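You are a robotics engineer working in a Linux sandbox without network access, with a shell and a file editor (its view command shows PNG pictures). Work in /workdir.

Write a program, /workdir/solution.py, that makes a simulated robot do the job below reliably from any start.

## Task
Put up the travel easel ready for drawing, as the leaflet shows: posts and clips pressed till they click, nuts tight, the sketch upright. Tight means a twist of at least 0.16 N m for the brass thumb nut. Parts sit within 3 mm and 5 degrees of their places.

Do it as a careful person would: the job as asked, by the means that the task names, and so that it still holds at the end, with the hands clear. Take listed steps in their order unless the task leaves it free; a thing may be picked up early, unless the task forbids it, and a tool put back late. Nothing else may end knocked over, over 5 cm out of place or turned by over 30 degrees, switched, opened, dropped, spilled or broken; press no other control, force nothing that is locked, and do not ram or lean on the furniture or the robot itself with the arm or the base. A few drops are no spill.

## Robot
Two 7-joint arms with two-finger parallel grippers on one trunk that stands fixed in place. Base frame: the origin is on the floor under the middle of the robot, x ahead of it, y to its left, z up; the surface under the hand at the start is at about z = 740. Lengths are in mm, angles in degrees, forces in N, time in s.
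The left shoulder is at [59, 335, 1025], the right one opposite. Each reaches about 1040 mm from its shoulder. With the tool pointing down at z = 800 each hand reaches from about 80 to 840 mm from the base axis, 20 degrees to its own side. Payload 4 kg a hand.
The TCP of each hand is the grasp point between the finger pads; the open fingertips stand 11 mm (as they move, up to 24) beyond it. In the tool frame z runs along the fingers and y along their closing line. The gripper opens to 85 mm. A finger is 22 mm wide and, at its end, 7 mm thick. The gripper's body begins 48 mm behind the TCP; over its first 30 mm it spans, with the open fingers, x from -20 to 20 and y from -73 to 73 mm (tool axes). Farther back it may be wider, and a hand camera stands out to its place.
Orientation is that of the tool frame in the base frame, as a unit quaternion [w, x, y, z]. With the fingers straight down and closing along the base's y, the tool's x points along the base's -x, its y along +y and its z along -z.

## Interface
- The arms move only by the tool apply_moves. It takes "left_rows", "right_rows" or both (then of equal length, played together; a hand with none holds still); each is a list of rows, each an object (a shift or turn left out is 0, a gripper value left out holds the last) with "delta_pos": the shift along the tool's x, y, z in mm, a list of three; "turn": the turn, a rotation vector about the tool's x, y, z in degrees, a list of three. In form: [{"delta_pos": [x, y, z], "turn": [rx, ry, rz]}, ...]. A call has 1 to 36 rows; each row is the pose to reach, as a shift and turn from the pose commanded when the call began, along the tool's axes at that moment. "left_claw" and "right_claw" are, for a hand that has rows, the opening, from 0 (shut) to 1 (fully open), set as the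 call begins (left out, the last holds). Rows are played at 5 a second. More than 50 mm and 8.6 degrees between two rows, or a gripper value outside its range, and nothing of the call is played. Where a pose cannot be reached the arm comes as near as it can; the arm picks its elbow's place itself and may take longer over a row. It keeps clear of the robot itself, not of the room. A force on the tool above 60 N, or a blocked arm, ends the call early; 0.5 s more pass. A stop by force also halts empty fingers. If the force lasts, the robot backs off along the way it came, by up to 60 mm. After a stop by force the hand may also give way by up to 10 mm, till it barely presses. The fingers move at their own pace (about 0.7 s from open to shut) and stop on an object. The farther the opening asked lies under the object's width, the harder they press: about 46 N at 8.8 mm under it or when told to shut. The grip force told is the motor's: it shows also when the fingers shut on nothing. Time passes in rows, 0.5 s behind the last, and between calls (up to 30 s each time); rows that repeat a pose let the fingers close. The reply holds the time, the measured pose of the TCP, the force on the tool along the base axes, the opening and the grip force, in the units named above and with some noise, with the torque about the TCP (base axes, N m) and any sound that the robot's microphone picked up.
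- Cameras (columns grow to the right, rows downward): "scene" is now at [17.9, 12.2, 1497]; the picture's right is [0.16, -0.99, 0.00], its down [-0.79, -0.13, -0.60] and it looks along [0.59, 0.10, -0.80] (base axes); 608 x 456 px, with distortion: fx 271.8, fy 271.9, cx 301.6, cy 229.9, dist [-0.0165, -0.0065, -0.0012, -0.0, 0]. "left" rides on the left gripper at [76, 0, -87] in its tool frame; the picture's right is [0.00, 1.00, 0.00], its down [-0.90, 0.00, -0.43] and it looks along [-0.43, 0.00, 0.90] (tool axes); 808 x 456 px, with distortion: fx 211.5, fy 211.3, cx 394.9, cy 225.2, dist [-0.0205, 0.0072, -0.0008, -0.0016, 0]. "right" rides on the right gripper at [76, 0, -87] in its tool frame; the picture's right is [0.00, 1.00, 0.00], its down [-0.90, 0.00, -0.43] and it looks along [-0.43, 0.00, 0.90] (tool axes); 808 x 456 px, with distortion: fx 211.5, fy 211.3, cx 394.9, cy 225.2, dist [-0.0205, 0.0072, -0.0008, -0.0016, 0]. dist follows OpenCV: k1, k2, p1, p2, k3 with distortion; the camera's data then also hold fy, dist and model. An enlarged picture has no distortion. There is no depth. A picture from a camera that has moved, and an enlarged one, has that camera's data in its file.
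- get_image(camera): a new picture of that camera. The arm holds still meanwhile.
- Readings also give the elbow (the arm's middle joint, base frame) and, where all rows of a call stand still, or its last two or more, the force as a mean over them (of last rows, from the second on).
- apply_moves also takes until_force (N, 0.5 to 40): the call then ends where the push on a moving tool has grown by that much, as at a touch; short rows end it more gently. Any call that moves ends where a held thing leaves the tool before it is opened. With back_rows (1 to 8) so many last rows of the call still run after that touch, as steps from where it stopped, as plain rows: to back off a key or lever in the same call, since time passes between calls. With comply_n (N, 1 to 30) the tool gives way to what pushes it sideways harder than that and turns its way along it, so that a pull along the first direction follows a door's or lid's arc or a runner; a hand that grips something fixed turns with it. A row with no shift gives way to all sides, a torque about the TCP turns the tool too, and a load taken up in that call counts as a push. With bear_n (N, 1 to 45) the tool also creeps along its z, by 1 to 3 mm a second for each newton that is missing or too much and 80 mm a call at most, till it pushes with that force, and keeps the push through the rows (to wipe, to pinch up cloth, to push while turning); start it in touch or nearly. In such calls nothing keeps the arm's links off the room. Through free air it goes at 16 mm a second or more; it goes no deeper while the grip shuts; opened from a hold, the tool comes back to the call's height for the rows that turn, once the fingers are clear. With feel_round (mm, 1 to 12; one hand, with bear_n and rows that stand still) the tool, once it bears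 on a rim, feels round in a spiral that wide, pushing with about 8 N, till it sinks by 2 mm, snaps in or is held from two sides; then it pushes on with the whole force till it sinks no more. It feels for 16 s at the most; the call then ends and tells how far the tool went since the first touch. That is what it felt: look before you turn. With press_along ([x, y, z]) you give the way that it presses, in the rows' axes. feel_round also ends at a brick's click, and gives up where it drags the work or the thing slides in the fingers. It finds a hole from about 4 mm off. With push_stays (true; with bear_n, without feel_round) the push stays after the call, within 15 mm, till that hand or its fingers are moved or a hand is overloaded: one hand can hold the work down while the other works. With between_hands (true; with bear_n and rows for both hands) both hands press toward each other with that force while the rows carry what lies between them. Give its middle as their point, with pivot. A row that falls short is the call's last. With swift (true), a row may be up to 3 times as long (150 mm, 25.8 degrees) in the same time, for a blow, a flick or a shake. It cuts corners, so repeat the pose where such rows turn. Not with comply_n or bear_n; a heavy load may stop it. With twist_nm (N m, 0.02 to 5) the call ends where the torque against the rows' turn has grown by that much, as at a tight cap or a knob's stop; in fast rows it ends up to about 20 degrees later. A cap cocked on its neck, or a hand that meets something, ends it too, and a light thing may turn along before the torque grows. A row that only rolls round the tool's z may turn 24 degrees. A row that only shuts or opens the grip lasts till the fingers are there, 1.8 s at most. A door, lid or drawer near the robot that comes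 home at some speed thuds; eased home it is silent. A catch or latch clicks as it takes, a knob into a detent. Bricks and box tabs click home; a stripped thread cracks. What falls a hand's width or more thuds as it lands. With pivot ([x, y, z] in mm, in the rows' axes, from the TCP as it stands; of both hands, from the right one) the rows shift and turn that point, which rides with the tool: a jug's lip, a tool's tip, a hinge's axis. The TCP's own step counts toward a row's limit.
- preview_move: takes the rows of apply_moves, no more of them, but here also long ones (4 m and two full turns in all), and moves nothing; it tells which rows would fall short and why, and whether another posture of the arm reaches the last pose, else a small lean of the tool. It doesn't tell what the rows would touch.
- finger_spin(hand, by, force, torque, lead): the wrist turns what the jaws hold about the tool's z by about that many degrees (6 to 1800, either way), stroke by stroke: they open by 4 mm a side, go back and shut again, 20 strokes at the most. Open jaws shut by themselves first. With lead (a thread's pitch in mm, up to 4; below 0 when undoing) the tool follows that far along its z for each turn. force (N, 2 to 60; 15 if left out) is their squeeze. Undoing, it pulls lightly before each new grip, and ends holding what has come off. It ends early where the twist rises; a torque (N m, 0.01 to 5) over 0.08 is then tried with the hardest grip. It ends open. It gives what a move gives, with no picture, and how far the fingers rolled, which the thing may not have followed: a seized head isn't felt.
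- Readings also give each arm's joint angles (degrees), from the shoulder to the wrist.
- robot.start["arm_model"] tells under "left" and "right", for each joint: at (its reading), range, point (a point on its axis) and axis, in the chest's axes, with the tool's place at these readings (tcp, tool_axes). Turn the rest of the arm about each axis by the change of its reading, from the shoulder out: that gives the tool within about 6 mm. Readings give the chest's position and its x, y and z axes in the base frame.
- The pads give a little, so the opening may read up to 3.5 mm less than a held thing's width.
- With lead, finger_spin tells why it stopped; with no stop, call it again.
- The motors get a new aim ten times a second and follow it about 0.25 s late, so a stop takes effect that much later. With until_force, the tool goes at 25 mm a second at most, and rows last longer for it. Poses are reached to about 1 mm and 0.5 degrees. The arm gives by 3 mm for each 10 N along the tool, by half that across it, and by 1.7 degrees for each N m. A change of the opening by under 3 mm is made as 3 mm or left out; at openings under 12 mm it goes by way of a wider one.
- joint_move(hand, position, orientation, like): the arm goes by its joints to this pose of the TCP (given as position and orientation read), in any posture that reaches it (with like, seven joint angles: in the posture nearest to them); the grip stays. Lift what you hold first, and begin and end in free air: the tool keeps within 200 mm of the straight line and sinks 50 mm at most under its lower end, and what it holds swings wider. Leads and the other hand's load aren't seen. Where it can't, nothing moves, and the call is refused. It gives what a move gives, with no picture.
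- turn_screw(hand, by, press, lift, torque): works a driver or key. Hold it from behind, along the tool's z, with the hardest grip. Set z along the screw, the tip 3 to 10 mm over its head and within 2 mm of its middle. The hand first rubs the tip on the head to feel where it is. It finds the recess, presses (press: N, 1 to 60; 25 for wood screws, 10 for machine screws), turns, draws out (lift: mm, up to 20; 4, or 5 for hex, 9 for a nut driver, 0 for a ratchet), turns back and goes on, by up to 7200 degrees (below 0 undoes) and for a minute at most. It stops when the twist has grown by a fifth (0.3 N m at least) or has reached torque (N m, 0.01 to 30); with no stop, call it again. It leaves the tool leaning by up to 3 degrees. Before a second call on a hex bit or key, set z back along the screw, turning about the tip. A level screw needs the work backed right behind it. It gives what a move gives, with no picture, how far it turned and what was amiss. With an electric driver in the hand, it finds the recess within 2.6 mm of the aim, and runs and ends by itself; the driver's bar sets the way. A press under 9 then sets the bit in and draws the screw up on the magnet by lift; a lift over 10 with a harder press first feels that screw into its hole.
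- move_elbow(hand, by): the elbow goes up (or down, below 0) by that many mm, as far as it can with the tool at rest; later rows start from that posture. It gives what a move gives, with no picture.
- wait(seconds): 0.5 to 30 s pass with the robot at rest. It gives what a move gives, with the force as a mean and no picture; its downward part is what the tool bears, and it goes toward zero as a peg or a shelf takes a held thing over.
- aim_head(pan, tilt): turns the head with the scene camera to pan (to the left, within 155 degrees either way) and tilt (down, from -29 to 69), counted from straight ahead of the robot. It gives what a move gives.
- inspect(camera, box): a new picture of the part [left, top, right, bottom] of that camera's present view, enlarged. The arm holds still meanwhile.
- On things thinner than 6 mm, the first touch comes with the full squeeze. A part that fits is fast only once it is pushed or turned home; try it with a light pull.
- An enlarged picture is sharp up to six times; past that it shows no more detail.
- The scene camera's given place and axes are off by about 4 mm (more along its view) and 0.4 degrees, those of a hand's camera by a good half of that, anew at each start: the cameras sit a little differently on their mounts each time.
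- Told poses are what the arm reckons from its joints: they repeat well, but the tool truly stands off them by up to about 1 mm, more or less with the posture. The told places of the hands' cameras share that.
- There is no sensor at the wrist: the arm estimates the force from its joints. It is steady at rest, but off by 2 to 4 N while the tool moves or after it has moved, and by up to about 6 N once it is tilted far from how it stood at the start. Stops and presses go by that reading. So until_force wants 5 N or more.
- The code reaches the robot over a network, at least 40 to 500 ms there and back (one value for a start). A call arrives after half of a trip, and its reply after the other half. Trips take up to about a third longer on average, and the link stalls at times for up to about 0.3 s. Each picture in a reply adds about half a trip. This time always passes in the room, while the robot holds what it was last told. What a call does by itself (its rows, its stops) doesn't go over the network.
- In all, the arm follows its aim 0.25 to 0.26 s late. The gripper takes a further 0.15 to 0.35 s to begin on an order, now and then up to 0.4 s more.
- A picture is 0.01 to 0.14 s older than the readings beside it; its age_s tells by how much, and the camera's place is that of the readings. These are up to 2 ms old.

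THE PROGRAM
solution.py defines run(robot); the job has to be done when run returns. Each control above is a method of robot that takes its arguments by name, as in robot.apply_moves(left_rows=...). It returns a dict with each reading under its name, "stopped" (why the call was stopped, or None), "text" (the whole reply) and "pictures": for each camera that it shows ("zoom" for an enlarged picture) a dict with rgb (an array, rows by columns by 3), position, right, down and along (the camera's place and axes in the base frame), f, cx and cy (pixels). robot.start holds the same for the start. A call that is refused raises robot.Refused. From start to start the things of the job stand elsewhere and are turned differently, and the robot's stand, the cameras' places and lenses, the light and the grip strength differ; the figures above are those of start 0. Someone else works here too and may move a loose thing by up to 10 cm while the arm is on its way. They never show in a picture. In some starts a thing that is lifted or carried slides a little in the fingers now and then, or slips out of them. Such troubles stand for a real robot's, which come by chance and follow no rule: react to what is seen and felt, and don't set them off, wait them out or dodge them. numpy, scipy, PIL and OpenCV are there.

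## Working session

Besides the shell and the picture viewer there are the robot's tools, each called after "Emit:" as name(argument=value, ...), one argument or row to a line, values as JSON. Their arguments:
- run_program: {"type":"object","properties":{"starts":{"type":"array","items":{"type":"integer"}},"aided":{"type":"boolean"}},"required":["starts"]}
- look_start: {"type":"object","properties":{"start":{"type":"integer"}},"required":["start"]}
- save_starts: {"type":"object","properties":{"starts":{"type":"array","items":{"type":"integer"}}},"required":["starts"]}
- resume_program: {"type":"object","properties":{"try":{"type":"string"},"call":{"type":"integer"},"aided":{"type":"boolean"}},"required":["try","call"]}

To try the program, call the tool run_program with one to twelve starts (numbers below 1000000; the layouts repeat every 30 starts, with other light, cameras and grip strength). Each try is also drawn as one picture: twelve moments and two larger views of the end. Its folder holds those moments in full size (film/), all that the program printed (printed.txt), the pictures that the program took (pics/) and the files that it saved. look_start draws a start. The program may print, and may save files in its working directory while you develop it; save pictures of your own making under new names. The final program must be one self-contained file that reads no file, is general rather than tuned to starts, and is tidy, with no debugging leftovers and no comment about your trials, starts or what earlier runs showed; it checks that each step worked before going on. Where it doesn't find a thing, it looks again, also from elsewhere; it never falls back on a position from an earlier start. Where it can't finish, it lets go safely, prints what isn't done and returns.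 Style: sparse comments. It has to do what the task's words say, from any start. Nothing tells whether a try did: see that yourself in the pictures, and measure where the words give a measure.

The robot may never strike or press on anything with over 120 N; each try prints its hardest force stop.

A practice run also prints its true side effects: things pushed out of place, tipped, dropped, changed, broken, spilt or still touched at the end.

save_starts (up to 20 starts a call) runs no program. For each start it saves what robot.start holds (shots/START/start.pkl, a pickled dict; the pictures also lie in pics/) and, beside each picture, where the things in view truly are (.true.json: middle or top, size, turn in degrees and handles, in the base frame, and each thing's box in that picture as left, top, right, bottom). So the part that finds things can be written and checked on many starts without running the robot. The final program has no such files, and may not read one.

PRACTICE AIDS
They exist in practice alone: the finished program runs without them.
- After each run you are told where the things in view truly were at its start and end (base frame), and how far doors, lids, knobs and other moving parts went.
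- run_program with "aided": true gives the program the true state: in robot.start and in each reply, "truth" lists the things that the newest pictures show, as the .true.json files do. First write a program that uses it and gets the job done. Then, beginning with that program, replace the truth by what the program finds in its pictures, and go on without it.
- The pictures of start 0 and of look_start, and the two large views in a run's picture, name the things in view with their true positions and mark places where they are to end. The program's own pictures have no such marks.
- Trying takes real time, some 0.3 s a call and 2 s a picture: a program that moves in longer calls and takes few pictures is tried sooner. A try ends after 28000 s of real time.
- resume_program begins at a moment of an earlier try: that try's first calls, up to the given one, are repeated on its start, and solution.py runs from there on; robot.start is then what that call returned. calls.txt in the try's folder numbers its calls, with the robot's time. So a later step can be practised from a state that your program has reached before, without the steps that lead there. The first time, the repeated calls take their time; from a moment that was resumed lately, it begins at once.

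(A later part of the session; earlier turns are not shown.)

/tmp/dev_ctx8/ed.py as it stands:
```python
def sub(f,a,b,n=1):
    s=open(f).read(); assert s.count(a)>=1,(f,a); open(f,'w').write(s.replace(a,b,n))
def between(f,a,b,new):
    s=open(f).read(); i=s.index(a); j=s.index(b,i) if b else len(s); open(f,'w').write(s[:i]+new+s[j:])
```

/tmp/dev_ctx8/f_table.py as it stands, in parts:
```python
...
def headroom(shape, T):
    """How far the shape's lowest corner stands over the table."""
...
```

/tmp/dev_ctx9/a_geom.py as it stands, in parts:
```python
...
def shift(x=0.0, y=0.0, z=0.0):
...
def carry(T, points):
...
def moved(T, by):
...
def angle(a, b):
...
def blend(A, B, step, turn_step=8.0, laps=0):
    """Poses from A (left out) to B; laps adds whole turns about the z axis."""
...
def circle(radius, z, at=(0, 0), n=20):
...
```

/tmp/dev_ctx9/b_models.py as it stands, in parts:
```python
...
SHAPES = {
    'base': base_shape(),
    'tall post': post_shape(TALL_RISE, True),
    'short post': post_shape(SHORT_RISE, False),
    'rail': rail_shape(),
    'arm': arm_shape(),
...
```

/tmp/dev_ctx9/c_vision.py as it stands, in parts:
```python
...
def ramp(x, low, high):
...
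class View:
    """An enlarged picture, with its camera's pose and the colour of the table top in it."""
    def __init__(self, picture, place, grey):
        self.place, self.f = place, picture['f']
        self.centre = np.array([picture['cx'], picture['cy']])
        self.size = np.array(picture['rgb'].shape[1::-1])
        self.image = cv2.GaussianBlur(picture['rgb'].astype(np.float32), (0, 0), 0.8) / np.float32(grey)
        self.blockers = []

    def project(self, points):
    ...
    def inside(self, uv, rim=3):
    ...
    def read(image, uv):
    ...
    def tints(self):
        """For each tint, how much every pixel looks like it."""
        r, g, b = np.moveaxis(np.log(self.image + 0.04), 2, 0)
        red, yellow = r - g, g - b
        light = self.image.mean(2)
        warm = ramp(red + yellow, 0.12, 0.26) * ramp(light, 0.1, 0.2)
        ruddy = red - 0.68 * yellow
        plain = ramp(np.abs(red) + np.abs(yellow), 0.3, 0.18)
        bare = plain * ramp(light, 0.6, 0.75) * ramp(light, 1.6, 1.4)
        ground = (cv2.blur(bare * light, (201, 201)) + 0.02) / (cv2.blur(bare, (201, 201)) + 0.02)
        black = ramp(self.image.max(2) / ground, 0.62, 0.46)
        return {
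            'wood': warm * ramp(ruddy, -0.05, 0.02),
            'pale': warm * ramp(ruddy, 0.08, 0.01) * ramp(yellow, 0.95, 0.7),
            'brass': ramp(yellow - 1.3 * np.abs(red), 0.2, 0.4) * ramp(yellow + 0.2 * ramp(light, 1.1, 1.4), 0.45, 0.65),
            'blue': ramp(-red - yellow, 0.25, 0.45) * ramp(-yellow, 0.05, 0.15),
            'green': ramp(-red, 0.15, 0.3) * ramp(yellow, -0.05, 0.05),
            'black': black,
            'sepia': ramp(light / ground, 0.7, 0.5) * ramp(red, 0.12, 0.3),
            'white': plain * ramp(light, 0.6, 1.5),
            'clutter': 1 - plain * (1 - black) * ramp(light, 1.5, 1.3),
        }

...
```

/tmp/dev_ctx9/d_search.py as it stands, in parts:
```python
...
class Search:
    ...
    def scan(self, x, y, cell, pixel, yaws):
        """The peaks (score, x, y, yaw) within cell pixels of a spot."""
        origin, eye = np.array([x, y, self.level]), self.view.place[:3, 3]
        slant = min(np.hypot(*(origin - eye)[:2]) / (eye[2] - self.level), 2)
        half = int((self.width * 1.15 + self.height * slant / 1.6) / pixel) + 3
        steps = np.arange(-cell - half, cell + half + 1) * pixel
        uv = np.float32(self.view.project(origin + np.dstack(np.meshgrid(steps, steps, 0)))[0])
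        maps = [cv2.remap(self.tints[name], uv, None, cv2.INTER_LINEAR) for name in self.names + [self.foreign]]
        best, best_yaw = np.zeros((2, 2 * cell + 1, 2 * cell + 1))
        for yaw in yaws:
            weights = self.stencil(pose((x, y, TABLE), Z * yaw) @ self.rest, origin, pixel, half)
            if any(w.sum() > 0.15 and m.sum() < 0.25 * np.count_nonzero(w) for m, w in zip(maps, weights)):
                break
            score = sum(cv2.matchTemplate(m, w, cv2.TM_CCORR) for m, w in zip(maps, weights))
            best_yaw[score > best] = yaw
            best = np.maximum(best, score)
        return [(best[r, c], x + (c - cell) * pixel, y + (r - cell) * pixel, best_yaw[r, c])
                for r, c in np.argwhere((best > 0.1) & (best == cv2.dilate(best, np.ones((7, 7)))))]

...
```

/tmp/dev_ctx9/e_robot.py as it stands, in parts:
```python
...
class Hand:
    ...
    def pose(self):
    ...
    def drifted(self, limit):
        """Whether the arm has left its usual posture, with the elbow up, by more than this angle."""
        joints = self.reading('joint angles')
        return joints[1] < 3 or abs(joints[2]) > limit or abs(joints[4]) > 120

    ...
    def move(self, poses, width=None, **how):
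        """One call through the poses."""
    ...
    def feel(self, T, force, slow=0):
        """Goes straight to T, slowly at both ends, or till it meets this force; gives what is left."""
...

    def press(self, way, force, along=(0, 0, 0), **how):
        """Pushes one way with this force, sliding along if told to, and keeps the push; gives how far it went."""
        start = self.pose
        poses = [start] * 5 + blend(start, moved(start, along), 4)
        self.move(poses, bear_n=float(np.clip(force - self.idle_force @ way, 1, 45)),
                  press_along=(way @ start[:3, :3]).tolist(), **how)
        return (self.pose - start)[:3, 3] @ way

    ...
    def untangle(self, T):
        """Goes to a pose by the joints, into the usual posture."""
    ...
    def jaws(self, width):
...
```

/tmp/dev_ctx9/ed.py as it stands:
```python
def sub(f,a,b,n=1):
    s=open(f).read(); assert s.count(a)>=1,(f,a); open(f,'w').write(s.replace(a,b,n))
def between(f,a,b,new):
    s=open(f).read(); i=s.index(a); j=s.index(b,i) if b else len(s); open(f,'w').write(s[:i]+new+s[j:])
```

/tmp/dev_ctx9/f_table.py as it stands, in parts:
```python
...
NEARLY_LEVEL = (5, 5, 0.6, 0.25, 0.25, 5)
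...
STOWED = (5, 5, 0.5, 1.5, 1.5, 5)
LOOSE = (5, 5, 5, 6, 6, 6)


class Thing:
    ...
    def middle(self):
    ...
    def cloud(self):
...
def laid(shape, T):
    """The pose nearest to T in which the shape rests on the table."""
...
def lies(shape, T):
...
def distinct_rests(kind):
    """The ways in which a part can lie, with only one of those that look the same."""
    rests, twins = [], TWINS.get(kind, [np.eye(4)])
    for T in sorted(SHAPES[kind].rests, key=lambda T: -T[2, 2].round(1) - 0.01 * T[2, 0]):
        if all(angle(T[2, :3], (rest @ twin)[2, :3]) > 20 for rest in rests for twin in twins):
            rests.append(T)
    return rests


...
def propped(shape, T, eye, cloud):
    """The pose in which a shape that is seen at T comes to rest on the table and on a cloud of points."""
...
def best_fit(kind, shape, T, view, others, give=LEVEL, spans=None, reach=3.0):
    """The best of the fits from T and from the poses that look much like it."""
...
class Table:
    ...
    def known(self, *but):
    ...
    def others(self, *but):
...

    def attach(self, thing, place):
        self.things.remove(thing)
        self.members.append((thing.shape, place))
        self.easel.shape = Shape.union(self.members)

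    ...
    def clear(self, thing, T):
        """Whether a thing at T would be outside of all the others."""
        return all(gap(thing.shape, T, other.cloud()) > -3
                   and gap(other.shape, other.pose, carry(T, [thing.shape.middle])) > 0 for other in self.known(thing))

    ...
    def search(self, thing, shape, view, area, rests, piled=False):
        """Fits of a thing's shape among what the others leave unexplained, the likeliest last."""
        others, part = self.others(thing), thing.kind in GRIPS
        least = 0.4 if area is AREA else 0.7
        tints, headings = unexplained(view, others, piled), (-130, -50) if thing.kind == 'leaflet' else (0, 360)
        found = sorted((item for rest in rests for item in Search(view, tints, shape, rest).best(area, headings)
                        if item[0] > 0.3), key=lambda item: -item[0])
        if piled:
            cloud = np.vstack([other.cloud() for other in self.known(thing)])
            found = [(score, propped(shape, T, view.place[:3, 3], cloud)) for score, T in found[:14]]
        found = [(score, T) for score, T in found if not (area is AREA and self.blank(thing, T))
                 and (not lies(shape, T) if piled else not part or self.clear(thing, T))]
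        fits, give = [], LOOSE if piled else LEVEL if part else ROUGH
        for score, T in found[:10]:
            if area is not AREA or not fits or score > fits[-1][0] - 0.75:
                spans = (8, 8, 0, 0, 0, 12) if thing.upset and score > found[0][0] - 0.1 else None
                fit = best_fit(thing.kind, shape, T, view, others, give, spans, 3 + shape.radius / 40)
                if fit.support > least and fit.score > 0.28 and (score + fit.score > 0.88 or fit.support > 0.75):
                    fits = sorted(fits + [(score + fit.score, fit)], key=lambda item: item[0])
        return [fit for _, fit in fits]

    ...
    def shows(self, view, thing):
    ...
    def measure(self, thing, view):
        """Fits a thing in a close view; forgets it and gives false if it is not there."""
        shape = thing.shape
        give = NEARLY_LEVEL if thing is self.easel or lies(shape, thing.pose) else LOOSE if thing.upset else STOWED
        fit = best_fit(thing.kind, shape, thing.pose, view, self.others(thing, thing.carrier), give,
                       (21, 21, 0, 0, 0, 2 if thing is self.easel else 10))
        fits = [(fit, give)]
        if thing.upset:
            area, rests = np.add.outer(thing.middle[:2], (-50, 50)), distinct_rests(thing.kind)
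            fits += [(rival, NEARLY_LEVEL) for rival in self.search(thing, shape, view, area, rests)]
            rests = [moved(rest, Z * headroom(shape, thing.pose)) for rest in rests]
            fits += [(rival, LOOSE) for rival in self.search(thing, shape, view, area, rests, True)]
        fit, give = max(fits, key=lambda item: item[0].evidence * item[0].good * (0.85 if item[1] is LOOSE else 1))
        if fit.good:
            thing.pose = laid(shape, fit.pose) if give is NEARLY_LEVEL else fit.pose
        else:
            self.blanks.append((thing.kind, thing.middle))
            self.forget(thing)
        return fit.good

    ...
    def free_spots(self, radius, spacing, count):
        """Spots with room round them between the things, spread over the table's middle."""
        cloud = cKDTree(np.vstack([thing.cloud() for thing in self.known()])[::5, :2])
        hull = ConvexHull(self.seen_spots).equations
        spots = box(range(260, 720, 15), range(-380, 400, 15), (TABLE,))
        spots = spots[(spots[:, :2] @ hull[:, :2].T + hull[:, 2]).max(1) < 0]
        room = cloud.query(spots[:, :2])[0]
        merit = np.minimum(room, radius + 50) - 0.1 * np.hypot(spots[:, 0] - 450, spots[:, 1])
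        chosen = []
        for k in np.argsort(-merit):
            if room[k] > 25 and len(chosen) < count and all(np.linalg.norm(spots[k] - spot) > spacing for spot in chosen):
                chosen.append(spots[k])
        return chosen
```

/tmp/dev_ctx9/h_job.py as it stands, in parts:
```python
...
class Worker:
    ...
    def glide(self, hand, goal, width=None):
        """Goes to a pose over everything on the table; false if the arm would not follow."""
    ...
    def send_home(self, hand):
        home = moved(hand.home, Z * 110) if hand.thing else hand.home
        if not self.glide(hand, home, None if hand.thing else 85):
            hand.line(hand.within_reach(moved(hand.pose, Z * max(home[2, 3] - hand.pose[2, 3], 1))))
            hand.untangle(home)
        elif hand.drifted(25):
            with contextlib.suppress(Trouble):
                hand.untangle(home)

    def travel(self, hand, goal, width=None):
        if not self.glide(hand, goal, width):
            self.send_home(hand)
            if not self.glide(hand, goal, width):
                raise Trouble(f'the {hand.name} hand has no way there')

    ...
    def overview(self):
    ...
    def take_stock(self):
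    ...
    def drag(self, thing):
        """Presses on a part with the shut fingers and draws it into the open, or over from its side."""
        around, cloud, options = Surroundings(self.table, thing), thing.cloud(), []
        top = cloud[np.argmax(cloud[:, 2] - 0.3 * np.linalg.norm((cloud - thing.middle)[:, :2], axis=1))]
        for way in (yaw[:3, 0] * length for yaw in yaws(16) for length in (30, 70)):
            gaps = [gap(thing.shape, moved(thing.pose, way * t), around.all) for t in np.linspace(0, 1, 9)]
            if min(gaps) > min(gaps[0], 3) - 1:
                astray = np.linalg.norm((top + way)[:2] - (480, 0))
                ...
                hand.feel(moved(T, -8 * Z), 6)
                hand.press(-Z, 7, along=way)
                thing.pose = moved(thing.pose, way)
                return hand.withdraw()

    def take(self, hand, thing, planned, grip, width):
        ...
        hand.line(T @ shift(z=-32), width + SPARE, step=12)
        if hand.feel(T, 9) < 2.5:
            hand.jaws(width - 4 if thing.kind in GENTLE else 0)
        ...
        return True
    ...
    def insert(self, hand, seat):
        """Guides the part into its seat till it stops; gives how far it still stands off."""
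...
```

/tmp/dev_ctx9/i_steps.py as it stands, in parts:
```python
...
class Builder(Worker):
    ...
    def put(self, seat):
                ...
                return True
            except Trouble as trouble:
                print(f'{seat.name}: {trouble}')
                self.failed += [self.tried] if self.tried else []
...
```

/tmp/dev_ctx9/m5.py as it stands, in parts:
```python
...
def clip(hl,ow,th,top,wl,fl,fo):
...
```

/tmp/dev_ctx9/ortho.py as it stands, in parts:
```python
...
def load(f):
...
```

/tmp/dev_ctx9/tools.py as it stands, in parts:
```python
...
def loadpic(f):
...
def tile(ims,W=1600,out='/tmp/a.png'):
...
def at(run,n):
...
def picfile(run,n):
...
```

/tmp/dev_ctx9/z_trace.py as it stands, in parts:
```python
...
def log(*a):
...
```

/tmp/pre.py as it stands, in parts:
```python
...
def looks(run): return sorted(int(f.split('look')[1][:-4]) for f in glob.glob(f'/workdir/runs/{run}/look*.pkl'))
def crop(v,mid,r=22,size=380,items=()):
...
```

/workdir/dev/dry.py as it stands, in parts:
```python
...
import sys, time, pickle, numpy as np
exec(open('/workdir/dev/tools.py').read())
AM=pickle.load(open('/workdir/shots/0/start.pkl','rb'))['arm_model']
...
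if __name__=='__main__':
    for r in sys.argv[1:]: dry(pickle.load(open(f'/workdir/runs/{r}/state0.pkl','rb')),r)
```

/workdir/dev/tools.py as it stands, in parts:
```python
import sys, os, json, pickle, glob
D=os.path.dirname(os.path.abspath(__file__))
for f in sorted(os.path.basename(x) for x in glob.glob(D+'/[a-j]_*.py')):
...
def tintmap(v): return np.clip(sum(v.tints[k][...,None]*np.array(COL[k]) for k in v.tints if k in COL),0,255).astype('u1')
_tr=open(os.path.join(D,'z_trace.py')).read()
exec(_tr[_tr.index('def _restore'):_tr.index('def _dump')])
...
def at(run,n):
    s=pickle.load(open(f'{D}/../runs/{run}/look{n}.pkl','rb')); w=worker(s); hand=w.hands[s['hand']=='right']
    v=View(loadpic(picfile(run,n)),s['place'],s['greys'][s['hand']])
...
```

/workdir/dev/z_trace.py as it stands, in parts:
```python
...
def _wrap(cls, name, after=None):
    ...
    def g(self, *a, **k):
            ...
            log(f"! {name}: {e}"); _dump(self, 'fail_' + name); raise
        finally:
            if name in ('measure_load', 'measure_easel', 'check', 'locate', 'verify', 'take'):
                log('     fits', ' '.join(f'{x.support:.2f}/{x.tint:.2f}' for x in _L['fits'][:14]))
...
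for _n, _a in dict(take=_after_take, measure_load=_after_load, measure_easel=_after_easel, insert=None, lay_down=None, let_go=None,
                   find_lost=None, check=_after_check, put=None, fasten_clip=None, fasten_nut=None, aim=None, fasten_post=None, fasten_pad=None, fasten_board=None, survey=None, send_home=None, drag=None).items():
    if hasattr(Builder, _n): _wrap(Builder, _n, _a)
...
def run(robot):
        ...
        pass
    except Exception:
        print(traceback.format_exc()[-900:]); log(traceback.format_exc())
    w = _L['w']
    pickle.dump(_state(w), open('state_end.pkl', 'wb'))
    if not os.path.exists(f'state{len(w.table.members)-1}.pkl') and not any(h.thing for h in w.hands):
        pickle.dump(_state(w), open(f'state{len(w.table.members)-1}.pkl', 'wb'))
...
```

```bash
cd /workdir/dev; cat > /tmp/e1.py <<'E'
import sys; sys.path.insert(0,'/workdir/dev')
from ed import *
between('f_table.py','''        shape = thing.shape
        give = NEARLY_LEVEL if thing is self.easel''','''        if fit.good:
            thing.pose = laid(shape''','''        shape, others = thing.shape, self.others(thing, thing.carrier)
        starts = [(thing.pose, NEARLY_LEVEL if thing is self.easel or lies(shape, thing.pose) else STOWED)]
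        if thing.upset and not lies(shape, thing.pose):
            starts += [(thing.pose, LOOSE)]
            starts += [(T, NEARLY_LEVEL) for T in [laid(shape, thing.pose)] if self.clear(thing, T)]
        spans = (21, 21, 0, 0, 0, 2 if thing is self.easel else 10)
        fits = [(best_fit(thing.kind, shape, T, view, others, give, spans), give) for T, give in starts]
        if thing.upset:
            area, rests = np.add.outer(thing.middle[:2], (-50, 50)), distinct_rests(thing.kind)
            fits += [(rival, NEARLY_LEVEL) for rival in self.search(thing, shape, view, area, rests)]
            rests = [moved(rest, Z * headroom(shape, thing.pose)) for rest in rests]
            fits += [(rival, LOOSE) for rival in self.search(thing, shape, view, area, rests, True)]
        fit, give = max(fits, key=lambda item: item[0].evidence * item[0].good * item[0].tint ** 0.5 * ODDS[item[1]])
''')
sub('f_table.py','LOOSE = (5, 5, 5, 6, 6, 6)\n','LOOSE = (5, 5, 3, 6, 6, 6)\nODDS = {NEARLY_LEVEL: 1.0, STOWED: 0.9, LOOSE: 0.8}\n')
sub('f_table.py','''        if all(angle(T[2, :3], (rest @ twin)[2, :3]) > 20 for rest in rests for twin in twins):''','''        low = carry(T, SHAPES[kind].corners)[:, 2].max() < 130
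        if low and all(angle(T[2, :3], (rest @ twin)[2, :3]) > 20 for rest in rests for twin in twins):''')
sub('d_search.py','/ (eye[2] - self.level), 2)','/ max(eye[2] - self.level, 1), 2)')
# drifted wrist
sub('e_robot.py','return joints[1] < 3 or abs(joints[2]) > limit or abs(joints[4]) > 120','return joints[1] < 3 or abs(joints[2]) > limit or abs(joints[4]) > 120 or joints[5] < -15')
sub('h_job.py','        if not self.glide(hand, home, None if hand.thing else 85):','        if hand.drifted(80) or not self.glide(hand, home, None if hand.thing else 85):')
sub('h_job.py','''            hand.untangle(home)
        elif''','''            hand.untangle(home)
            if not hand.thing:
                hand.jaws(85)
        elif''')
sub('h_job.py','''        if not self.glide(hand, goal, width):
            self.send_home''','''        if hand.drifted(80) or not self.glide(hand, goal, width):
            self.send_home''')
# drag
between('e_robot.py','    def press(self','        return (self.pose - start)','''    def press(self, way, force, **how):
        """Pushes one way with this force and keeps the push; gives how far the hand went."""
        start = self.pose
        self.move([start] * 6, bear_n=float(np.clip(force - self.idle_force @ way, 1, 45)),
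                  press_along=(way @ start[:3, :3]).tolist(), **how)
''')
sub('h_job.py','''                hand.press(-Z, 7, along=way)
''','''                hand.press(-Z, 7)
                hand.move(blend(hand.pose, moved(hand.pose, way), 4), until_force=11)
''')
# pencil
sub('h_job.py','''        if hand.feel(T, 9) < 2.5:''','''        deeper = 2.5 if thing.kind == 'pencil' and headroom(thing.shape, found) < 1.5 else 0
        if hand.feel(T @ shift(z=deeper), 9) < 2.5 + deeper:''')
sub('i_steps.py','''            except Trouble as trouble:
                print(f'{seat.name}: {trouble}')''','''            except Exception as trouble:
                print(f'{seat.name}: {trouble}')''')
sub('i_steps.py','''    with contextlib.suppress(Trouble):
        builder.take_stock()''','''    with contextlib.suppress(Exception):
        builder.take_stock()''')
sub('i_steps.py','''        with contextlib.suppress(Trouble):
            tidy()''','''        with contextlib.suppress(Exception):
            tidy()''')
sub('z_trace.py','''        finally:
            if name in''','''        except Exception:
            if name in ('attempt', 'find_lost', 'send_home'): log('CRASH', traceback.format_exc()); print('CRASH', name)
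            raise
        finally:
            if name in''')
sub('z_trace.py','send_home=None, drag=None','send_home=None, drag=None, attempt=None')
E
python /tmp/e1.py
cat > t9.py <<'E'
"""t9.py dir runs...: measure() on the upset things of the lab's looks, against the truth"""
import sys,re,time
src=open('/workdir/dev/tools.py').read().replace("os.path.dirname(os.path.abspath(__file__))",repr(sys.argv[1])).replace("{D}/../runs","/workdir/runs")
exec(src)
res={}
for run in sys.argv[2:]:
    L=open(f'/workdir/runs/{run}/log.txt').read().splitlines(); cases=[]
    for k,l in enumerate(L):
        if l.startswith('=== lab'): kind=' '.join(l.split()[2:-5])
        m=re.match(r'TRUTH \[\((\d+), (.*?)\)\] est',l)
        if m:
            try: cases.append((kind,int(m[1]),eval(m[2])))
            except Exception: pass
    ns=sorted(int(f.split('look')[1][:-4]) for f in glob.glob(f'/workdir/runs/{run}/look*.pkl'))
    for kind,n,truth in cases:
        if n not in ns: continue
        for m in ns[ns.index(n):ns.index(n)+2]:
            if m>n+12: continue
            w,h,v=at(run,m)
            ts=[t for t in w.table.known() if t.kind==kind and t.upset]
            if not ts or not w.table.shows(v,ts[0]): continue
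            t=ts[0]; t0=time.time()
            try: ok=w.table.measure(t,v)
            except Exception as e: ok=None
            d=min((np.array(x[:3])-t.middle for x in truth),key=np.linalg.norm) if ok else None
            res[run[-2:],m,kind]=(None if d is None else (d.round(0).astype(int).tolist(),(t.pose[2,:3]*10).round().astype(int).tolist(),t.pose),round(time.time()-t0))
pickle.dump(res,open('/tmp/t9_'+os.path.basename(sys.argv[1])+'.pkl','wb'))
E
(OMP_NUM_THREADS=1 timeout 570 python t9.py /workdir/dev 027_start31 027_start32 027_start33 027_start34 & OMP_NUM_THREADS=1 timeout 570 python t9.py /tmp/dev_ctx9 027_start31 027_start32 027_start33 027_start34; wait); ls /tmp/t9_*
```

```text
/tmp/t9_dev.pkl
/tmp/t9_dev_ctx9.pkl
```

```bash
cd /workdir/dev; python - <<'E'
import pickle, numpy as np
a=pickle.load(open('/tmp/t9_dev_ctx9.pkl','rb')); b=pickle.load(open('/tmp/t9_dev.pkl','rb'))
print(len(a), 'time',sum(v[1] for v in a.values()),sum(v[1] for v in b.values()))
for k in a:
    x,y=a[k][0],b[k][0]
    if x is None or y is None or np.abs(x[2]-y[2])[:3,3].max()>1.5 or x[1]!=y[1] or np.linalg.norm(y[0])>7: print(k, x and x[:2], '->', y and y[:2])
E
```

```text
150 time 459 482
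('31', 444, 'pencil') ([0, 0, -5], [1, 0, 10]) -> ([0, 1, -2], [0, 0, 10])
('31', 447, 'pencil') ([-1, -2, -3], [1, 0, 10]) -> ([0, -2, -5], [1, 0, 10])
('31', 490, 'pencil') ([-1, -2, -4], [1, 0, 10]) -> ([-2, -4, 13], [0, 0, 10])
('31', 1104, 'arm') ([-4, 3, -3], [-1, 1, 10]) -> ([0, 0, -1], [-1, 1, 10])
('31', 1110, 'arm') ([0, 0, 1], [-1, 1, 10]) -> ([-3, 2, -3], [-1, 1, 10])
('31', 1242, 'ledge') None -> ([0, -1, 0], [0, 0, 10])
('31', 1315, 'tall post') ([3, 0, 10], [0, 0, 10]) -> ([4, 0, 14], [0, 0, 10])
('31', 1318, 'tall post') ([1, -1, 3], [0, 0, 10]) -> ([1, -1, 4], [0, 0, 10])
('32', 72, 'ledge') None -> ([0, 0, 0], [0, 0, 10])
('32', 567, 'nut') ([1, -1, -1], [10, -1, 0]) -> ([1, 0, -1], [10, 0, 0])
('32', 862, 'pencil') ([1, -3, -1], [1, -1, 10]) -> ([0, -2, 0], [0, 0, 10])
('33', 384, 'nut') ([0, 0, -3], [10, -2, -1]) -> ([0, 0, -1], [10, -2, -1])
('33', 391, 'nut') ([1, -1, -3], [10, -2, 1]) -> ([0, 0, -1], [10, 0, 0])
('33', 412, 'nut') ([0, 1, -6], [10, -2, 0]) -> ([0, -1, -1], [10, -2, 1])
('33', 418, 'nut') ([-3, -1, -1], [10, 0, 0]) -> ([0, 1, -1], [10, 0, 0])
('33', 568, 'nut') ([1, 2, -5], [4, -9, 0]) -> ([1, 2, -4], [5, -9, 0])
('33', 571, 'nut') ([-3, 1, -4], [5, -9, 0]) -> ([0, 1, -1], [6, -8, 0])
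('33', 796, 'bottle') ([1, 0, -4], [10, 1, -1]) -> ([1, -1, -11], [10, 1, -1])
('33', 823, 'bottle') ([1, -1, -7], [10, 0, 0]) -> ([1, -1, -8], [10, 0, 0])
('34', 108, 'tall post') ([4, 0, 22], [0, 0, 10]) -> ([8, -2, 30], [-1, 0, 10])
('34', 111, 'tall post') ([1, 0, 9], [0, 0, 10]) -> ([-2, -2, 24], [0, 0, 10])
('34', 434, 'pencil') ([2, 0, -3], [-1, 0, 10]) -> ([1, -1, 0], [0, 0, 10])
('34', 441, 'pencil') ([1, 0, -3], [0, 0, 10]) -> ([1, 0, -3], [-1, 0, 10])
('34', 468, 'pencil') ([0, 1, -5], [0, 0, 10]) -> ([0, -2, -2], [0, 0, 10])
('34', 488, 'pencil') ([1, 1, -3], [-1, 0, 10]) -> ([2, 1, -5], [-1, 0, 10])
('34', 495, 'pencil') ([1, 1, -3], [0, 0, 10]) -> ([1, 6, 13], [0, 0, 10])
('34', 534, 'pencil') ([1, 1, -2], [0, 0, 10]) -> ([1, 1, -3], [-1, 0, 10])
```

```bash
cd /workdir/dev; bash lg2.sh 027_start34 92 125 170 | grep -v "^fits\|send_home\|^#.*claw: 1.0\|aim_head\|joint_move" | head -24;  cat > /tmp/x.py <<'E'
exec(open('/tmp/pre.py').read())
ims=[]; b=pickle.load(open('/tmp/t9_dev.pkl','rb'))
for k in [('34',108,'tall post'),('34',111,'tall post'),('31',1315,'tall post'),('31',1318,'tall post'),('33',796,'bottle'),('33',823,'bottle'),('31',447,'pencil'),('34',488,'pencil')]:
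    w,h,v=at('027_start'+k[0],k[1]); T=b[k][0][2]; sh=SHAPES[k[2]]
    ims.append(crop(v,carry(T,sh.middle),sh.radius+15,395,[(sh,T)]))
tile(ims)
E
python /tmp/x.py
```

```text
#92 {R2} p[412.2,-374.9,947.6] F[-0.4,-0.3,-0.8] w19.9 g36.7
#93 {R5, claw: 0.3} p[411.7,-375.0,978.7] F[-0.4,-0.3,0.4] w25.6 g0.0 | heard: thud
#94 {R1, claw: 0.0} p[411.7,-375.0,978.7] F[-0.4,-0.3,0.3] w0.0 g30.3
DROP tall post [ 408. -375.  947.]
RESULT 0 tall post #81 [ 392 -364  804] up[ 0  0 10] ok 
=== lab tall post 1 call 94 real 242
> find_lost 
> survey 
TRUTH [(108, [[407.0, -374.0, 820.0, 6.0], [441.0, -362.0, 804.0, -88.0]])] est [ 403. -374.  798.]
plan tall post at [ 403. -374.  798.] up [ -3   0 100] cost 0.8 1.2s [(0, 1, R, 0, 0.4, 0.4)]
> take right tall post   
took False 
plan tall post at [ 406. -374.  811.] up [ -1   1 100] cost 0.1 1.2s [(0, 1, R, 0, 0.1, 0.0)]
> take right tall post   
took False 
plan tall post at [ 406. -374.  819.] up [  0   0 100] cost 0.5 1.9s [(0, 1, R, 0, 0.1, 0.4)]
> take right tall post   
#118 {R5, claw: 0.35} p[406.3,-374.2,885.4] F[-0.2,-1.8,0.9] w29.5 g0.1
#119 {R13, until_force: 9} p[407.2,-373.9,853.6] F[-1.4,-0.9,1.6] w29.5 g0.1
feel left 0.2
#120 {R1, claw: 0.0} p[407.3,-374.0,853.7] F[-1.4,-1.1,1.7] w19.9 g36.6
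#121 {R5} p[407.1,-373.7,888.5] F[-1.4,-1.1,1.2] w19.9 g37.4
took True [-0.6  0.4 77.9] r[179.7   0.1  -0. ]
held [-0.6  0.2 77.7] r[179.7   0.   -0.2]
```

View /tmp/a.png

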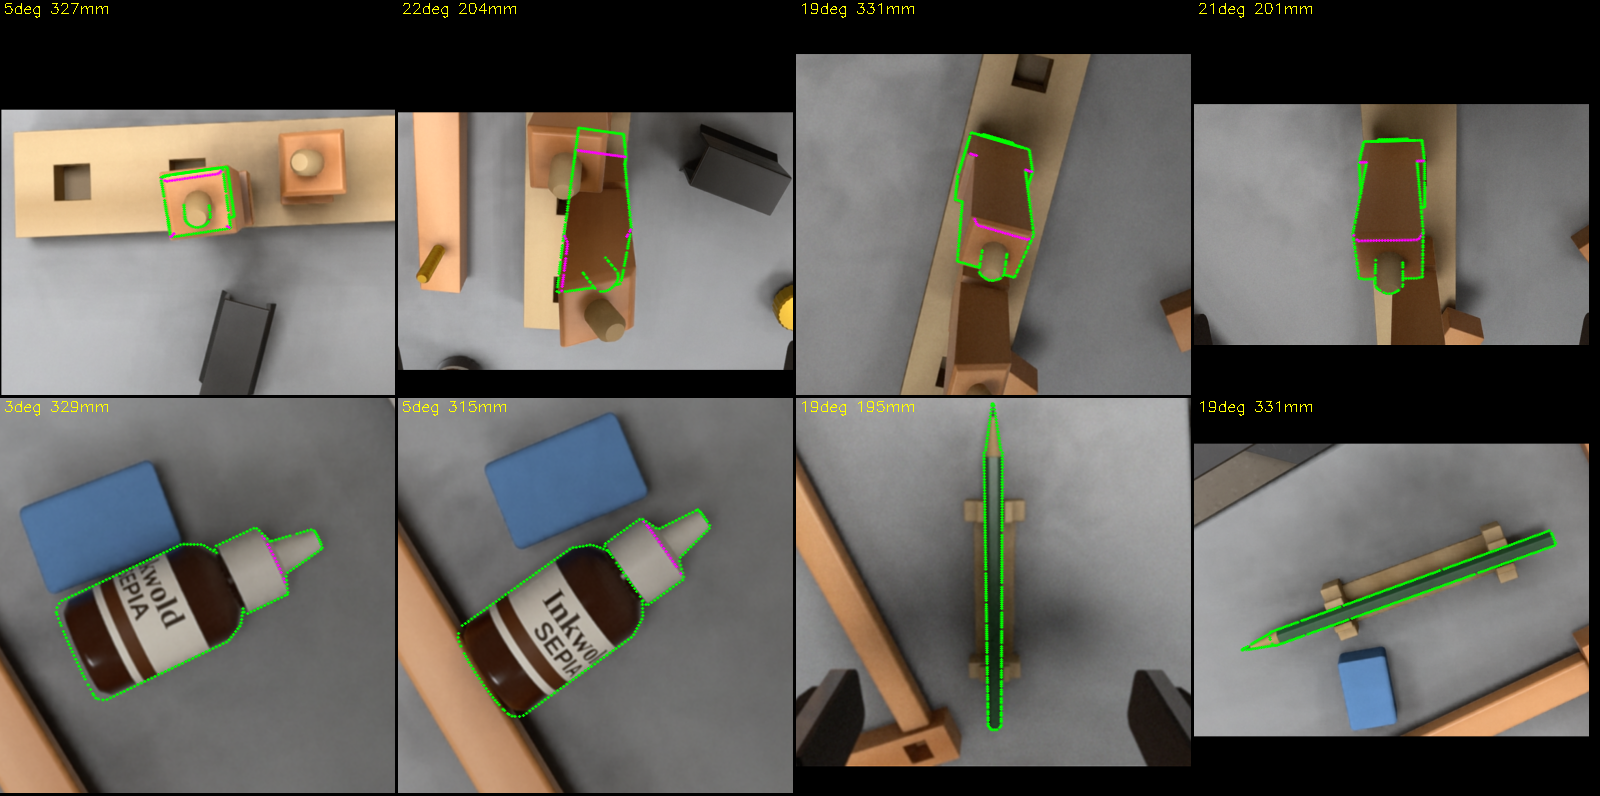

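```bash
cd /workdir/dev; cat > /tmp/e1.py <<'E'
import sys; sys.path.insert(0,'/workdir/dev')
from ed import *
sub('f_table.py','''            starts += [(thing.pose, LOOSE)]
            starts += [(T, NEARLY_LEVEL) for T in [laid(shape, thing.pose)] if self.clear(thing, T)]
''','''            T = propped(shape, thing.pose, view.place[:3, 3], self.cloud(thing))
            starts += [(thing.pose, LOOSE), (T, NEARLY_LEVEL if lies(shape, T) else STOWED)]
''')
sub('f_table.py','LOOSE = (5, 5, 3, 6, 6, 6)','LOOSE = (5, 5, 5, 6, 6, 6)')
sub('f_table.py','''            cloud = np.vstack([other.cloud() for other in self.known(thing)])
''','''            cloud = self.cloud(thing)
''')
sub('f_table.py','''    def attach(self''','''    def cloud(self, *but):
        return np.vstack([thing.cloud() for thing in self.known(*but)])

    def attach(self''')
sub('f_table.py','cKDTree(np.vstack([thing.cloud() for thing in self.known()])[::5, :2])','cKDTree(self.cloud()[::5, :2])')
sub('f_table.py','other.cloud()) > -3\n','other.cloud()) > -min(3, thing.shape.size.min() / 4)\n')
E
python /tmp/e1.py; cat > /tmp/cmp.py <<'E'
import pickle, numpy as np
a=pickle.load(open('/tmp/t9_dev_ctx9.pkl','rb')); b=pickle.load(open('/tmp/t9_dev.pkl','rb'))
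print(len(a), 'time',sum(v[1] for v in a.values()),sum(v[1] for v in b.values()))
for k in a:
    x,y=a[k][0],b[k][0]
    if x is None or y is None or np.abs(x[2]-y[2])[:3,3].max()>1.5 or x[1]!=y[1] or np.linalg.norm(y[0])>7: print(k, x and x[:2], '->', y and y[:2])
E
OMP_NUM_THREADS=1 timeout 570 python t9.py /workdir/dev 027_start31 027_start32 027_start33 027_start34; python /tmp/cmp.py
```

```text
150 time 459 509
('31', 444, 'pencil') ([0, 0, -5], [1, 0, 10]) -> ([0, 1, -2], [0, 0, 10])
('31', 447, 'pencil') ([-1, -2, -3], [1, 0, 10]) -> ([0, -2, -5], [1, 0, 10])
('31', 490, 'pencil') ([-1, -2, -4], [1, 0, 10]) -> ([-1, -1, -3], [0, 0, 10])
('31', 1110, 'arm') ([0, 0, 1], [-1, 1, 10]) -> ([-3, 2, -3], [-1, 1, 10])
('31', 1242, 'ledge') None -> ([0, -1, 0], [0, 0, 10])
('31', 1315, 'tall post') ([3, 0, 10], [0, 0, 10]) -> ([3, 0, 10], [0, 0, 10])
('32', 72, 'ledge') None -> ([0, 0, 0], [0, 0, 10])
('32', 862, 'pencil') ([1, -3, -1], [1, -1, 10]) -> ([0, -2, 0], [0, 0, 10])
('33', 391, 'nut') ([1, -1, -3], [10, -2, 1]) -> ([0, 0, -1], [10, -2, 1])
('33', 412, 'nut') ([0, 1, -6], [10, -2, 0]) -> ([0, 0, -3], [10, -2, 0])
('33', 571, 'nut') ([-3, 1, -4], [5, -9, 0]) -> ([0, 1, -1], [7, -7, 0])
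('33', 823, 'bottle') ([1, -1, -7], [10, 0, 0]) -> ([1, -1, -8], [10, 0, 0])
('34', 108, 'tall post') ([4, 0, 22], [0, 0, 10]) -> ([4, 0, 22], [0, 0, 10])
('34', 111, 'tall post') ([1, 0, 9], [0, 0, 10]) -> ([1, 0, 9], [0, 0, 10])
('34', 434, 'pencil') ([2, 0, -3], [-1, 0, 10]) -> ([1, -1, 0], [0, 0, 10])
('34', 441, 'pencil') ([1, 0, -3], [0, 0, 10]) -> ([1, 0, -3], [-1, 0, 10])
('34', 468, 'pencil') ([0, 1, -5], [0, 0, 10]) -> ([0, 0, -7], [0, 0, 10])
('34', 495, 'pencil') ([1, 1, -3], [0, 0, 10]) -> ([1, 1, -3], [-1, 0, 10])
('34', 534, 'pencil') ([1, 1, -2], [0, 0, 10]) -> ([1, 1, -3], [-1, 0, 10])
```

```bash
cd /workdir/dev; cat > /tmp/x.py <<'E'
exec(open('/tmp/pre.py').read())
ims=[]
for n in (414,415,422,433,445):
    w,h,v=at('027_start32',n)
    print(n,[(t.middle.round() if t.pose is not None else None,t.upset) for t in w.table.things if t.kind=='nut'])
    ims.append(cv2.resize(np.clip(v.image*150,0,255).astype('u1')[...,::-1],None,fx=.65,fy=.65))
v=overview('027_start32',406); ims.append(crop(v,np.array([680,-230,747.]),120,500))
tile(ims)
E
python /tmp/x.py; bash lg2.sh 027_start32 455 560 170 | grep  "TRUTH\|^!\|RESULT\|^plan"
```

```text
414 [(array([ 415., -484.,  747.]), False), (array([ 654., -216.,  746.]), True)]
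415 [(array([ 415., -484.,  747.]), False), (array([ 654., -216.,  746.]), True)]
422 [(array([ 415., -484.,  747.]), False), (array([992., 441., 746.]), True)]
433 [(array([ 415., -484.,  747.]), False), (None, True)]
445 [(array([ 415., -484.,  747.]), False), (None, True)]
! take: the nut slipped out
TRUTH [(485, [[655.0, -214.0, 746.0, -41.0], [415.0, -483.0, 746.0, -32.0]])] est [ 652. -217.  746.]
plan nut at [ 652. -217.  746.] up [  0   0 100] cost 0.2 0.7s [(0, 12, R, 0, 0.0, 0.2)]
RESULT 1 nut #380 [ 737 -242  747] up[ 0  0 10] ok [ did not come between finger,  slipped out]
TRUTH [(514, [[706.0, -294.0, 746.0, -48.0], [415.0, -483.0, 746.0, -32.0]])] est [ 707. -295.  747.]
plan nut at [ 707. -295.  747.] up [  0   0 100] cost 0.2 0.7s [(0, 12, R, 0, 0.0, 0.2)]
RESULT 2 nut #501 [ 707 -295  747] up[ 0  0 10] ok 
TRUTH [(539, [[742.0, -298.0, 746.0, 24.0], [415.0, -483.0, 746.0, -32.0]])] est [ 743. -298.  747.]
plan nut at [ 743. -298.  747.] up [  0   0 100] cost 0.4 0.6s [(0, 12, R, 0, 0.2, 0.2)]
RESULT 3 nut #526 [ 743 -298  747] up[ 0  0 10] ok 
```

View /tmp/a.png

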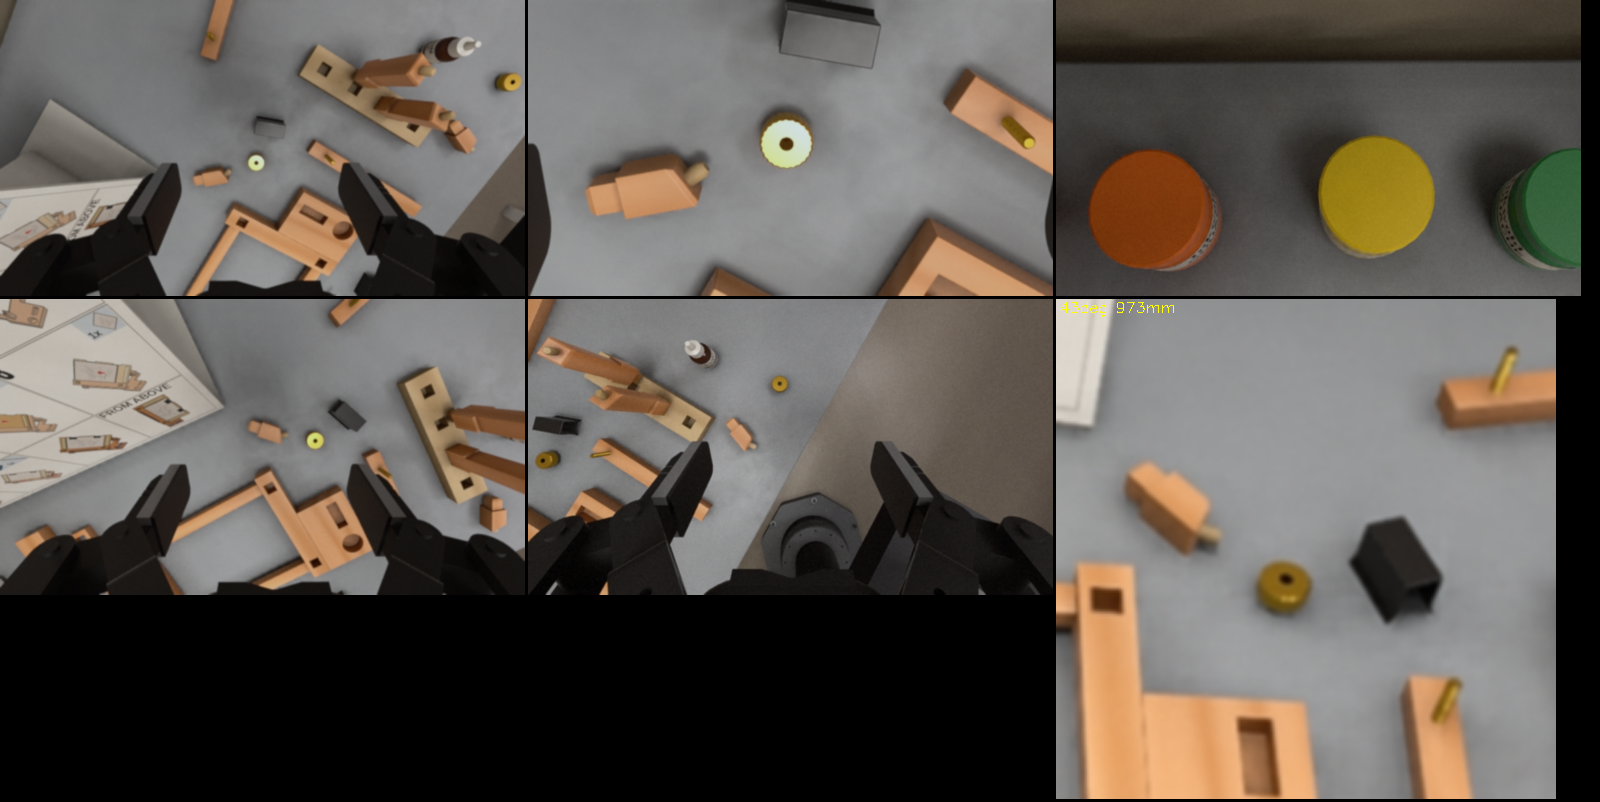

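```bash
cd /workdir/dev; cat > /tmp/x.py <<'E'
exec(open('/tmp/pre.py').read())
# tint of nuts in all close looks of recent runs
rows=[]
for run in sorted(os.path.basename(r) for r in glob.glob('/workdir/runs/02[4-7]_*')):
    for n in looks(run):
        s=pickle.load(open(f'/workdir/runs/{run}/look{n}.pkl','rb'))
        nuts=[T for k,T,*_ in s['things'] if k=='nut' and T is not None and T[2,2]>.99 and angle(T[:3,3]-s['place'][:3,3],s['place'][:3,2])<50]
        if not nuts: continue
        try: p=loadpic(picfile(run,n))
        except Exception: continue
        v=View.__new__(View); v.place,v.f,v.centre,v.size=s['place'],p['f'],np.array([p['cx'],p['cy']]),np.array(p['rgb'].shape[1::-1])
        for T in nuts:
            uv,d=v.project(carry(T,circle(7,13)))
            if not v.inside(uv).all() or v.f/d[0]<0.9: continue
            raw=np.median(View.read(np.float32(p['rgb']),uv),0); c=raw/s['greys'][s['hand']]
            r,g,b=np.log(c+.04)
            if c.mean()>1.25: rows.append((c.mean(),r-g,g-b,*raw,run,n))
for r in sorted(rows)[::max(1,len(rows)//45)]: print('%.2f red %.2f yel %.2f'%r[:3],np.int32(r[3:6]),*r[6:])
print(len(rows))
E
timeout 550 python /tmp/x.py
```

```text
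1.26 red 0.18 yel 0.91 [235 187  67] 027_start34 111
1.26 red 0.06 yel 0.54 [233 217 120] 025_start37 256
1.27 red -0.00 yel 0.47 [241 226 126] 027_start31 613
1.28 red 0.16 yel 0.88 [238 193  72] 024_start14 204
1.30 red 0.17 yel 0.89 [240 193  71] 027_start34 114
1.31 red 0.14 yel 0.77 [240 217  99] 025_start29 28
1.31 red 0.15 yel 0.81 [254 231 104] 025_start26 60
1.32 red 0.15 yel 0.62 [246 223 123] 025_start26 20
1.33 red 0.18 yel 0.93 [250 198  70] 027_start34 117
1.34 red -0.06 yel 0.26 [255 254 187] 027_start32 414
1.35 red -0.06 yel 0.25 [254 254 190] 027_start32 1331
1.35 red 0.07 yel 0.10 [254 254 238] 025_start26 28
1.35 red -0.01 yel 0.37 [248 236 146] 027_start31 538
1.36 red -0.06 yel 0.22 [254 254 195] 027_start32 1330
1.36 red 0.17 yel 0.93 [253 204  72] 027_start34 122
1.37 red 0.02 yel 0.71 [254 254 120] 025_start22 293
1.39 red -0.06 yel 0.15 [254 254 210] 027_start32 415
1.39 red -0.09 yel 0.36 [254 254 159] 027_start33 79
1.39 red -0.09 yel 0.35 [254 254 160] 027_start33 80
1.42 red -0.07 yel 0.12 [233 234 188] 027_start31 820
1.42 red -0.06 yel 0.08 [255 254 226] 027_start32 1305
1.42 red -0.05 yel 0.36 [254 249 157] 027_start31 590
1.43 red -0.06 yel 0.38 [255 254 156] 027_start31 537
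1.43 red -0.05 yel 0.34 [254 251 160] 027_start31 590
1.44 red -0.03 yel 0.13 [225 226 184] 024_start16 206
1.45 red 0.06 yel 0.43 [253 237 149] 024_start21 160
1.45 red 0.01 yel 0.37 [254 253 169] 024_start17 35
1.46 red -0.06 yel 0.12 [240 240 193] 027_start31 613
1.46 red -0.09 yel 0.19 [255 254 189] 027_start33 358
1.46 red -0.06 yel 0.08 [254 252 208] 024_start48 150
1.46 red -0.09 yel 0.19 [254 254 190] 027_start33 359
1.48 red 0.00 yel 0.48 [254 251 149] 024_start21 155
1.49 red -0.01 yel 0.27 [254 254 184] 024_start13 30
1.56 red 0.02 yel 0.20 [255 254 205] 025_start22 24
1.62 red -0.01 yel -0.00 [255 254 245] 024_start13 30
1.67 red 0.06 yel 0.05 [254 255 254] 025_start26 60
1.74 red -0.01 yel 0.05 [227 234 232] 024_start20 32
37
```

```bash
cd /workdir/dev; cat > /tmp/e1.py <<'E'
import sys; sys.path.insert(0,'/workdir/dev')
from ed import *
sub('c_vision.py','''        self.place, self.f = place, picture['f']
''','''        self.place, self.f, self.grey = place, picture['f'], grey
''')
sub('c_vision.py','''        return {
            'wood\'''','''        golden = ramp(yellow - 1.3 * np.abs(red), 0.2, 0.4) * ramp(yellow + 0.2 * ramp(light, 1.1, 1.4), 0.45, 0.65)
        glare = ramp(self.image[..., 1] * self.grey[1], 210, 230) * ramp(red, 0.13, 0.08)
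        return {
            'wood\'''')
sub('c_vision.py',"""'brass': ramp(yellow - 1.3 * np.abs(red), 0.2, 0.4) * ramp(yellow + 0.2 * ramp(light, 1.1, 1.4), 0.45, 0.65),""","""'brass': np.maximum(golden, 0.7 * glare),""")
sub('h_job.py',"""deeper = 2.5 if thing.kind == 'pencil' and headroom(thing.shape, found) < 1.5 else 0""","""deeper = 3 if thing.kind == 'pencil' and thing.upset else 0""")
E
python /tmp/e1.py; cat > /tmp/x.py <<'E'
exec(open('/tmp/pre.py').read())
w,h,v=at('027_start32',415); t=[t for t in w.table.known() if t.kind=='nut' and t.upset][0]
print(w.table.measure(t,v),t.middle)
E
python /tmp/x.py; (timeout 560 python t7.py 025_start22 025_start26 025_start29 025_start37 025_start57 024_start13 024_start20 024_start48 027_start31 027_start33 > /tmp/o1 &  timeout 560 python t7.py 025_start23 025_start28 025_start85 024_start12 024_start14 024_start16 024_start17 024_start21 027_start32 027_start34 > /tmp/o2; wait); cat /tmp/o1 /tmp/o2
```

```text
True [ 655.94 -217.32  746.5 ]
025_start22 39s board 0.33/0.87, pad 0.95/0.52, pencil 0.79/0.71, arm 0.60/0.93, nut 0.94/0.67 OFF [ 325. -243.]
025_start26 35s pad 0.80/0.71, cradle 0.88/0.93 OFF [267.  60.], pencil 0.73/0.71 OFF [266.  57.], nut 0.83/0.69
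025_start29 33s pad 0.75/0.62, pencil 0.77/0.77
025_start37 33s pad 0.83/0.49
025_start57 33s leaflet 1.00/0.76 OFF [821. 192.], board 0.45/0.86, pad 0.72/0.62, pencil 0.79/0.75, bottle 0.90/0.69 OFF [ 712. -313.], eraser 1.00/0.81 OFF [657.  56.], nut 0.97/0.72 OFF [620. -58.]
024_start13 32s pad 0.72/0.60, bottle 0.89/0.67, nut 0.82/0.69
024_start20 32s leaflet 0.73/0.71, pad 0.99/0.55, arm 0.65/0.91, bottle 0.90/0.67, nut 0.74/0.73
024_start48 32s pad 0.99/0.61, pencil 0.82/0.73
027_start31 32s pad 0.80/0.56, bottle 0.86/0.66
027_start33 34s pad 0.81/0.53, pencil 0.79/0.75
025_start23 39s board 0.59/0.93, pad 0.81/0.71, tall post 0.68/0.87, pencil 0.74/0.77
025_start28 34s pad 0.82/0.63, bottle 0.89/0.66
025_start85 34s pad 0.77/0.60, arm 0.64/0.93, bottle 0.87/0.67, nut 0.61/1.00 OFF [834. 590.]
024_start12 32s leaflet 0.76/0.78, pad 0.77/0.65, arm 0.64/0.92, arm 0.65/0.92
024_start14 33s pad 0.79/0.54, tall post 0.68/0.84, arm 0.61/0.93
024_start16 32s leaflet 0.79/0.74, pad 0.74/0.64, arm 0.58/0.94
024_start17 33s base 0.53/0.98, leaflet 0.73/0.67, pad 0.81/0.49, nut 0.91/0.75 OFF [ 418. -223.]
024_start21 34s pad 0.75/0.61, pencil 0.81/0.72, arm 0.63/0.91, nut 0.65/0.71
027_start32 32s leaflet 0.81/0.70, pad 0.78/0.61
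027_start34 32s pad 0.81/0.73, pencil 0.71/0.74, nut 0.65/0.81 OFF [ 238. -115.]
```

```bash
cd /workdir/dev; rm -f y_extra.py; python build.py dev; timeout 300 python dry.py 025_start22 2>&1 | tail -5; df -h /workdir | tail -1; du -sh /workdir/runs
```

```text
2150 lines
the left tall post: 'Fit' object has no attribute 'tint'
the left tall post: 'Fit' object has no attribute 'tint'
the left tall post: 'Fit' object has no attribute 'tint'
the left tall post: 'Fit' object has no attribute 'tint'
025_start22 0'''''''X | j [ 75  59  78 120  60  79 112] minJ2 13 jm 7 short 0 23s ['nut']
/dev/vda        252G  4.4G   77G   6% /
2.8G	/workdir/runs
```

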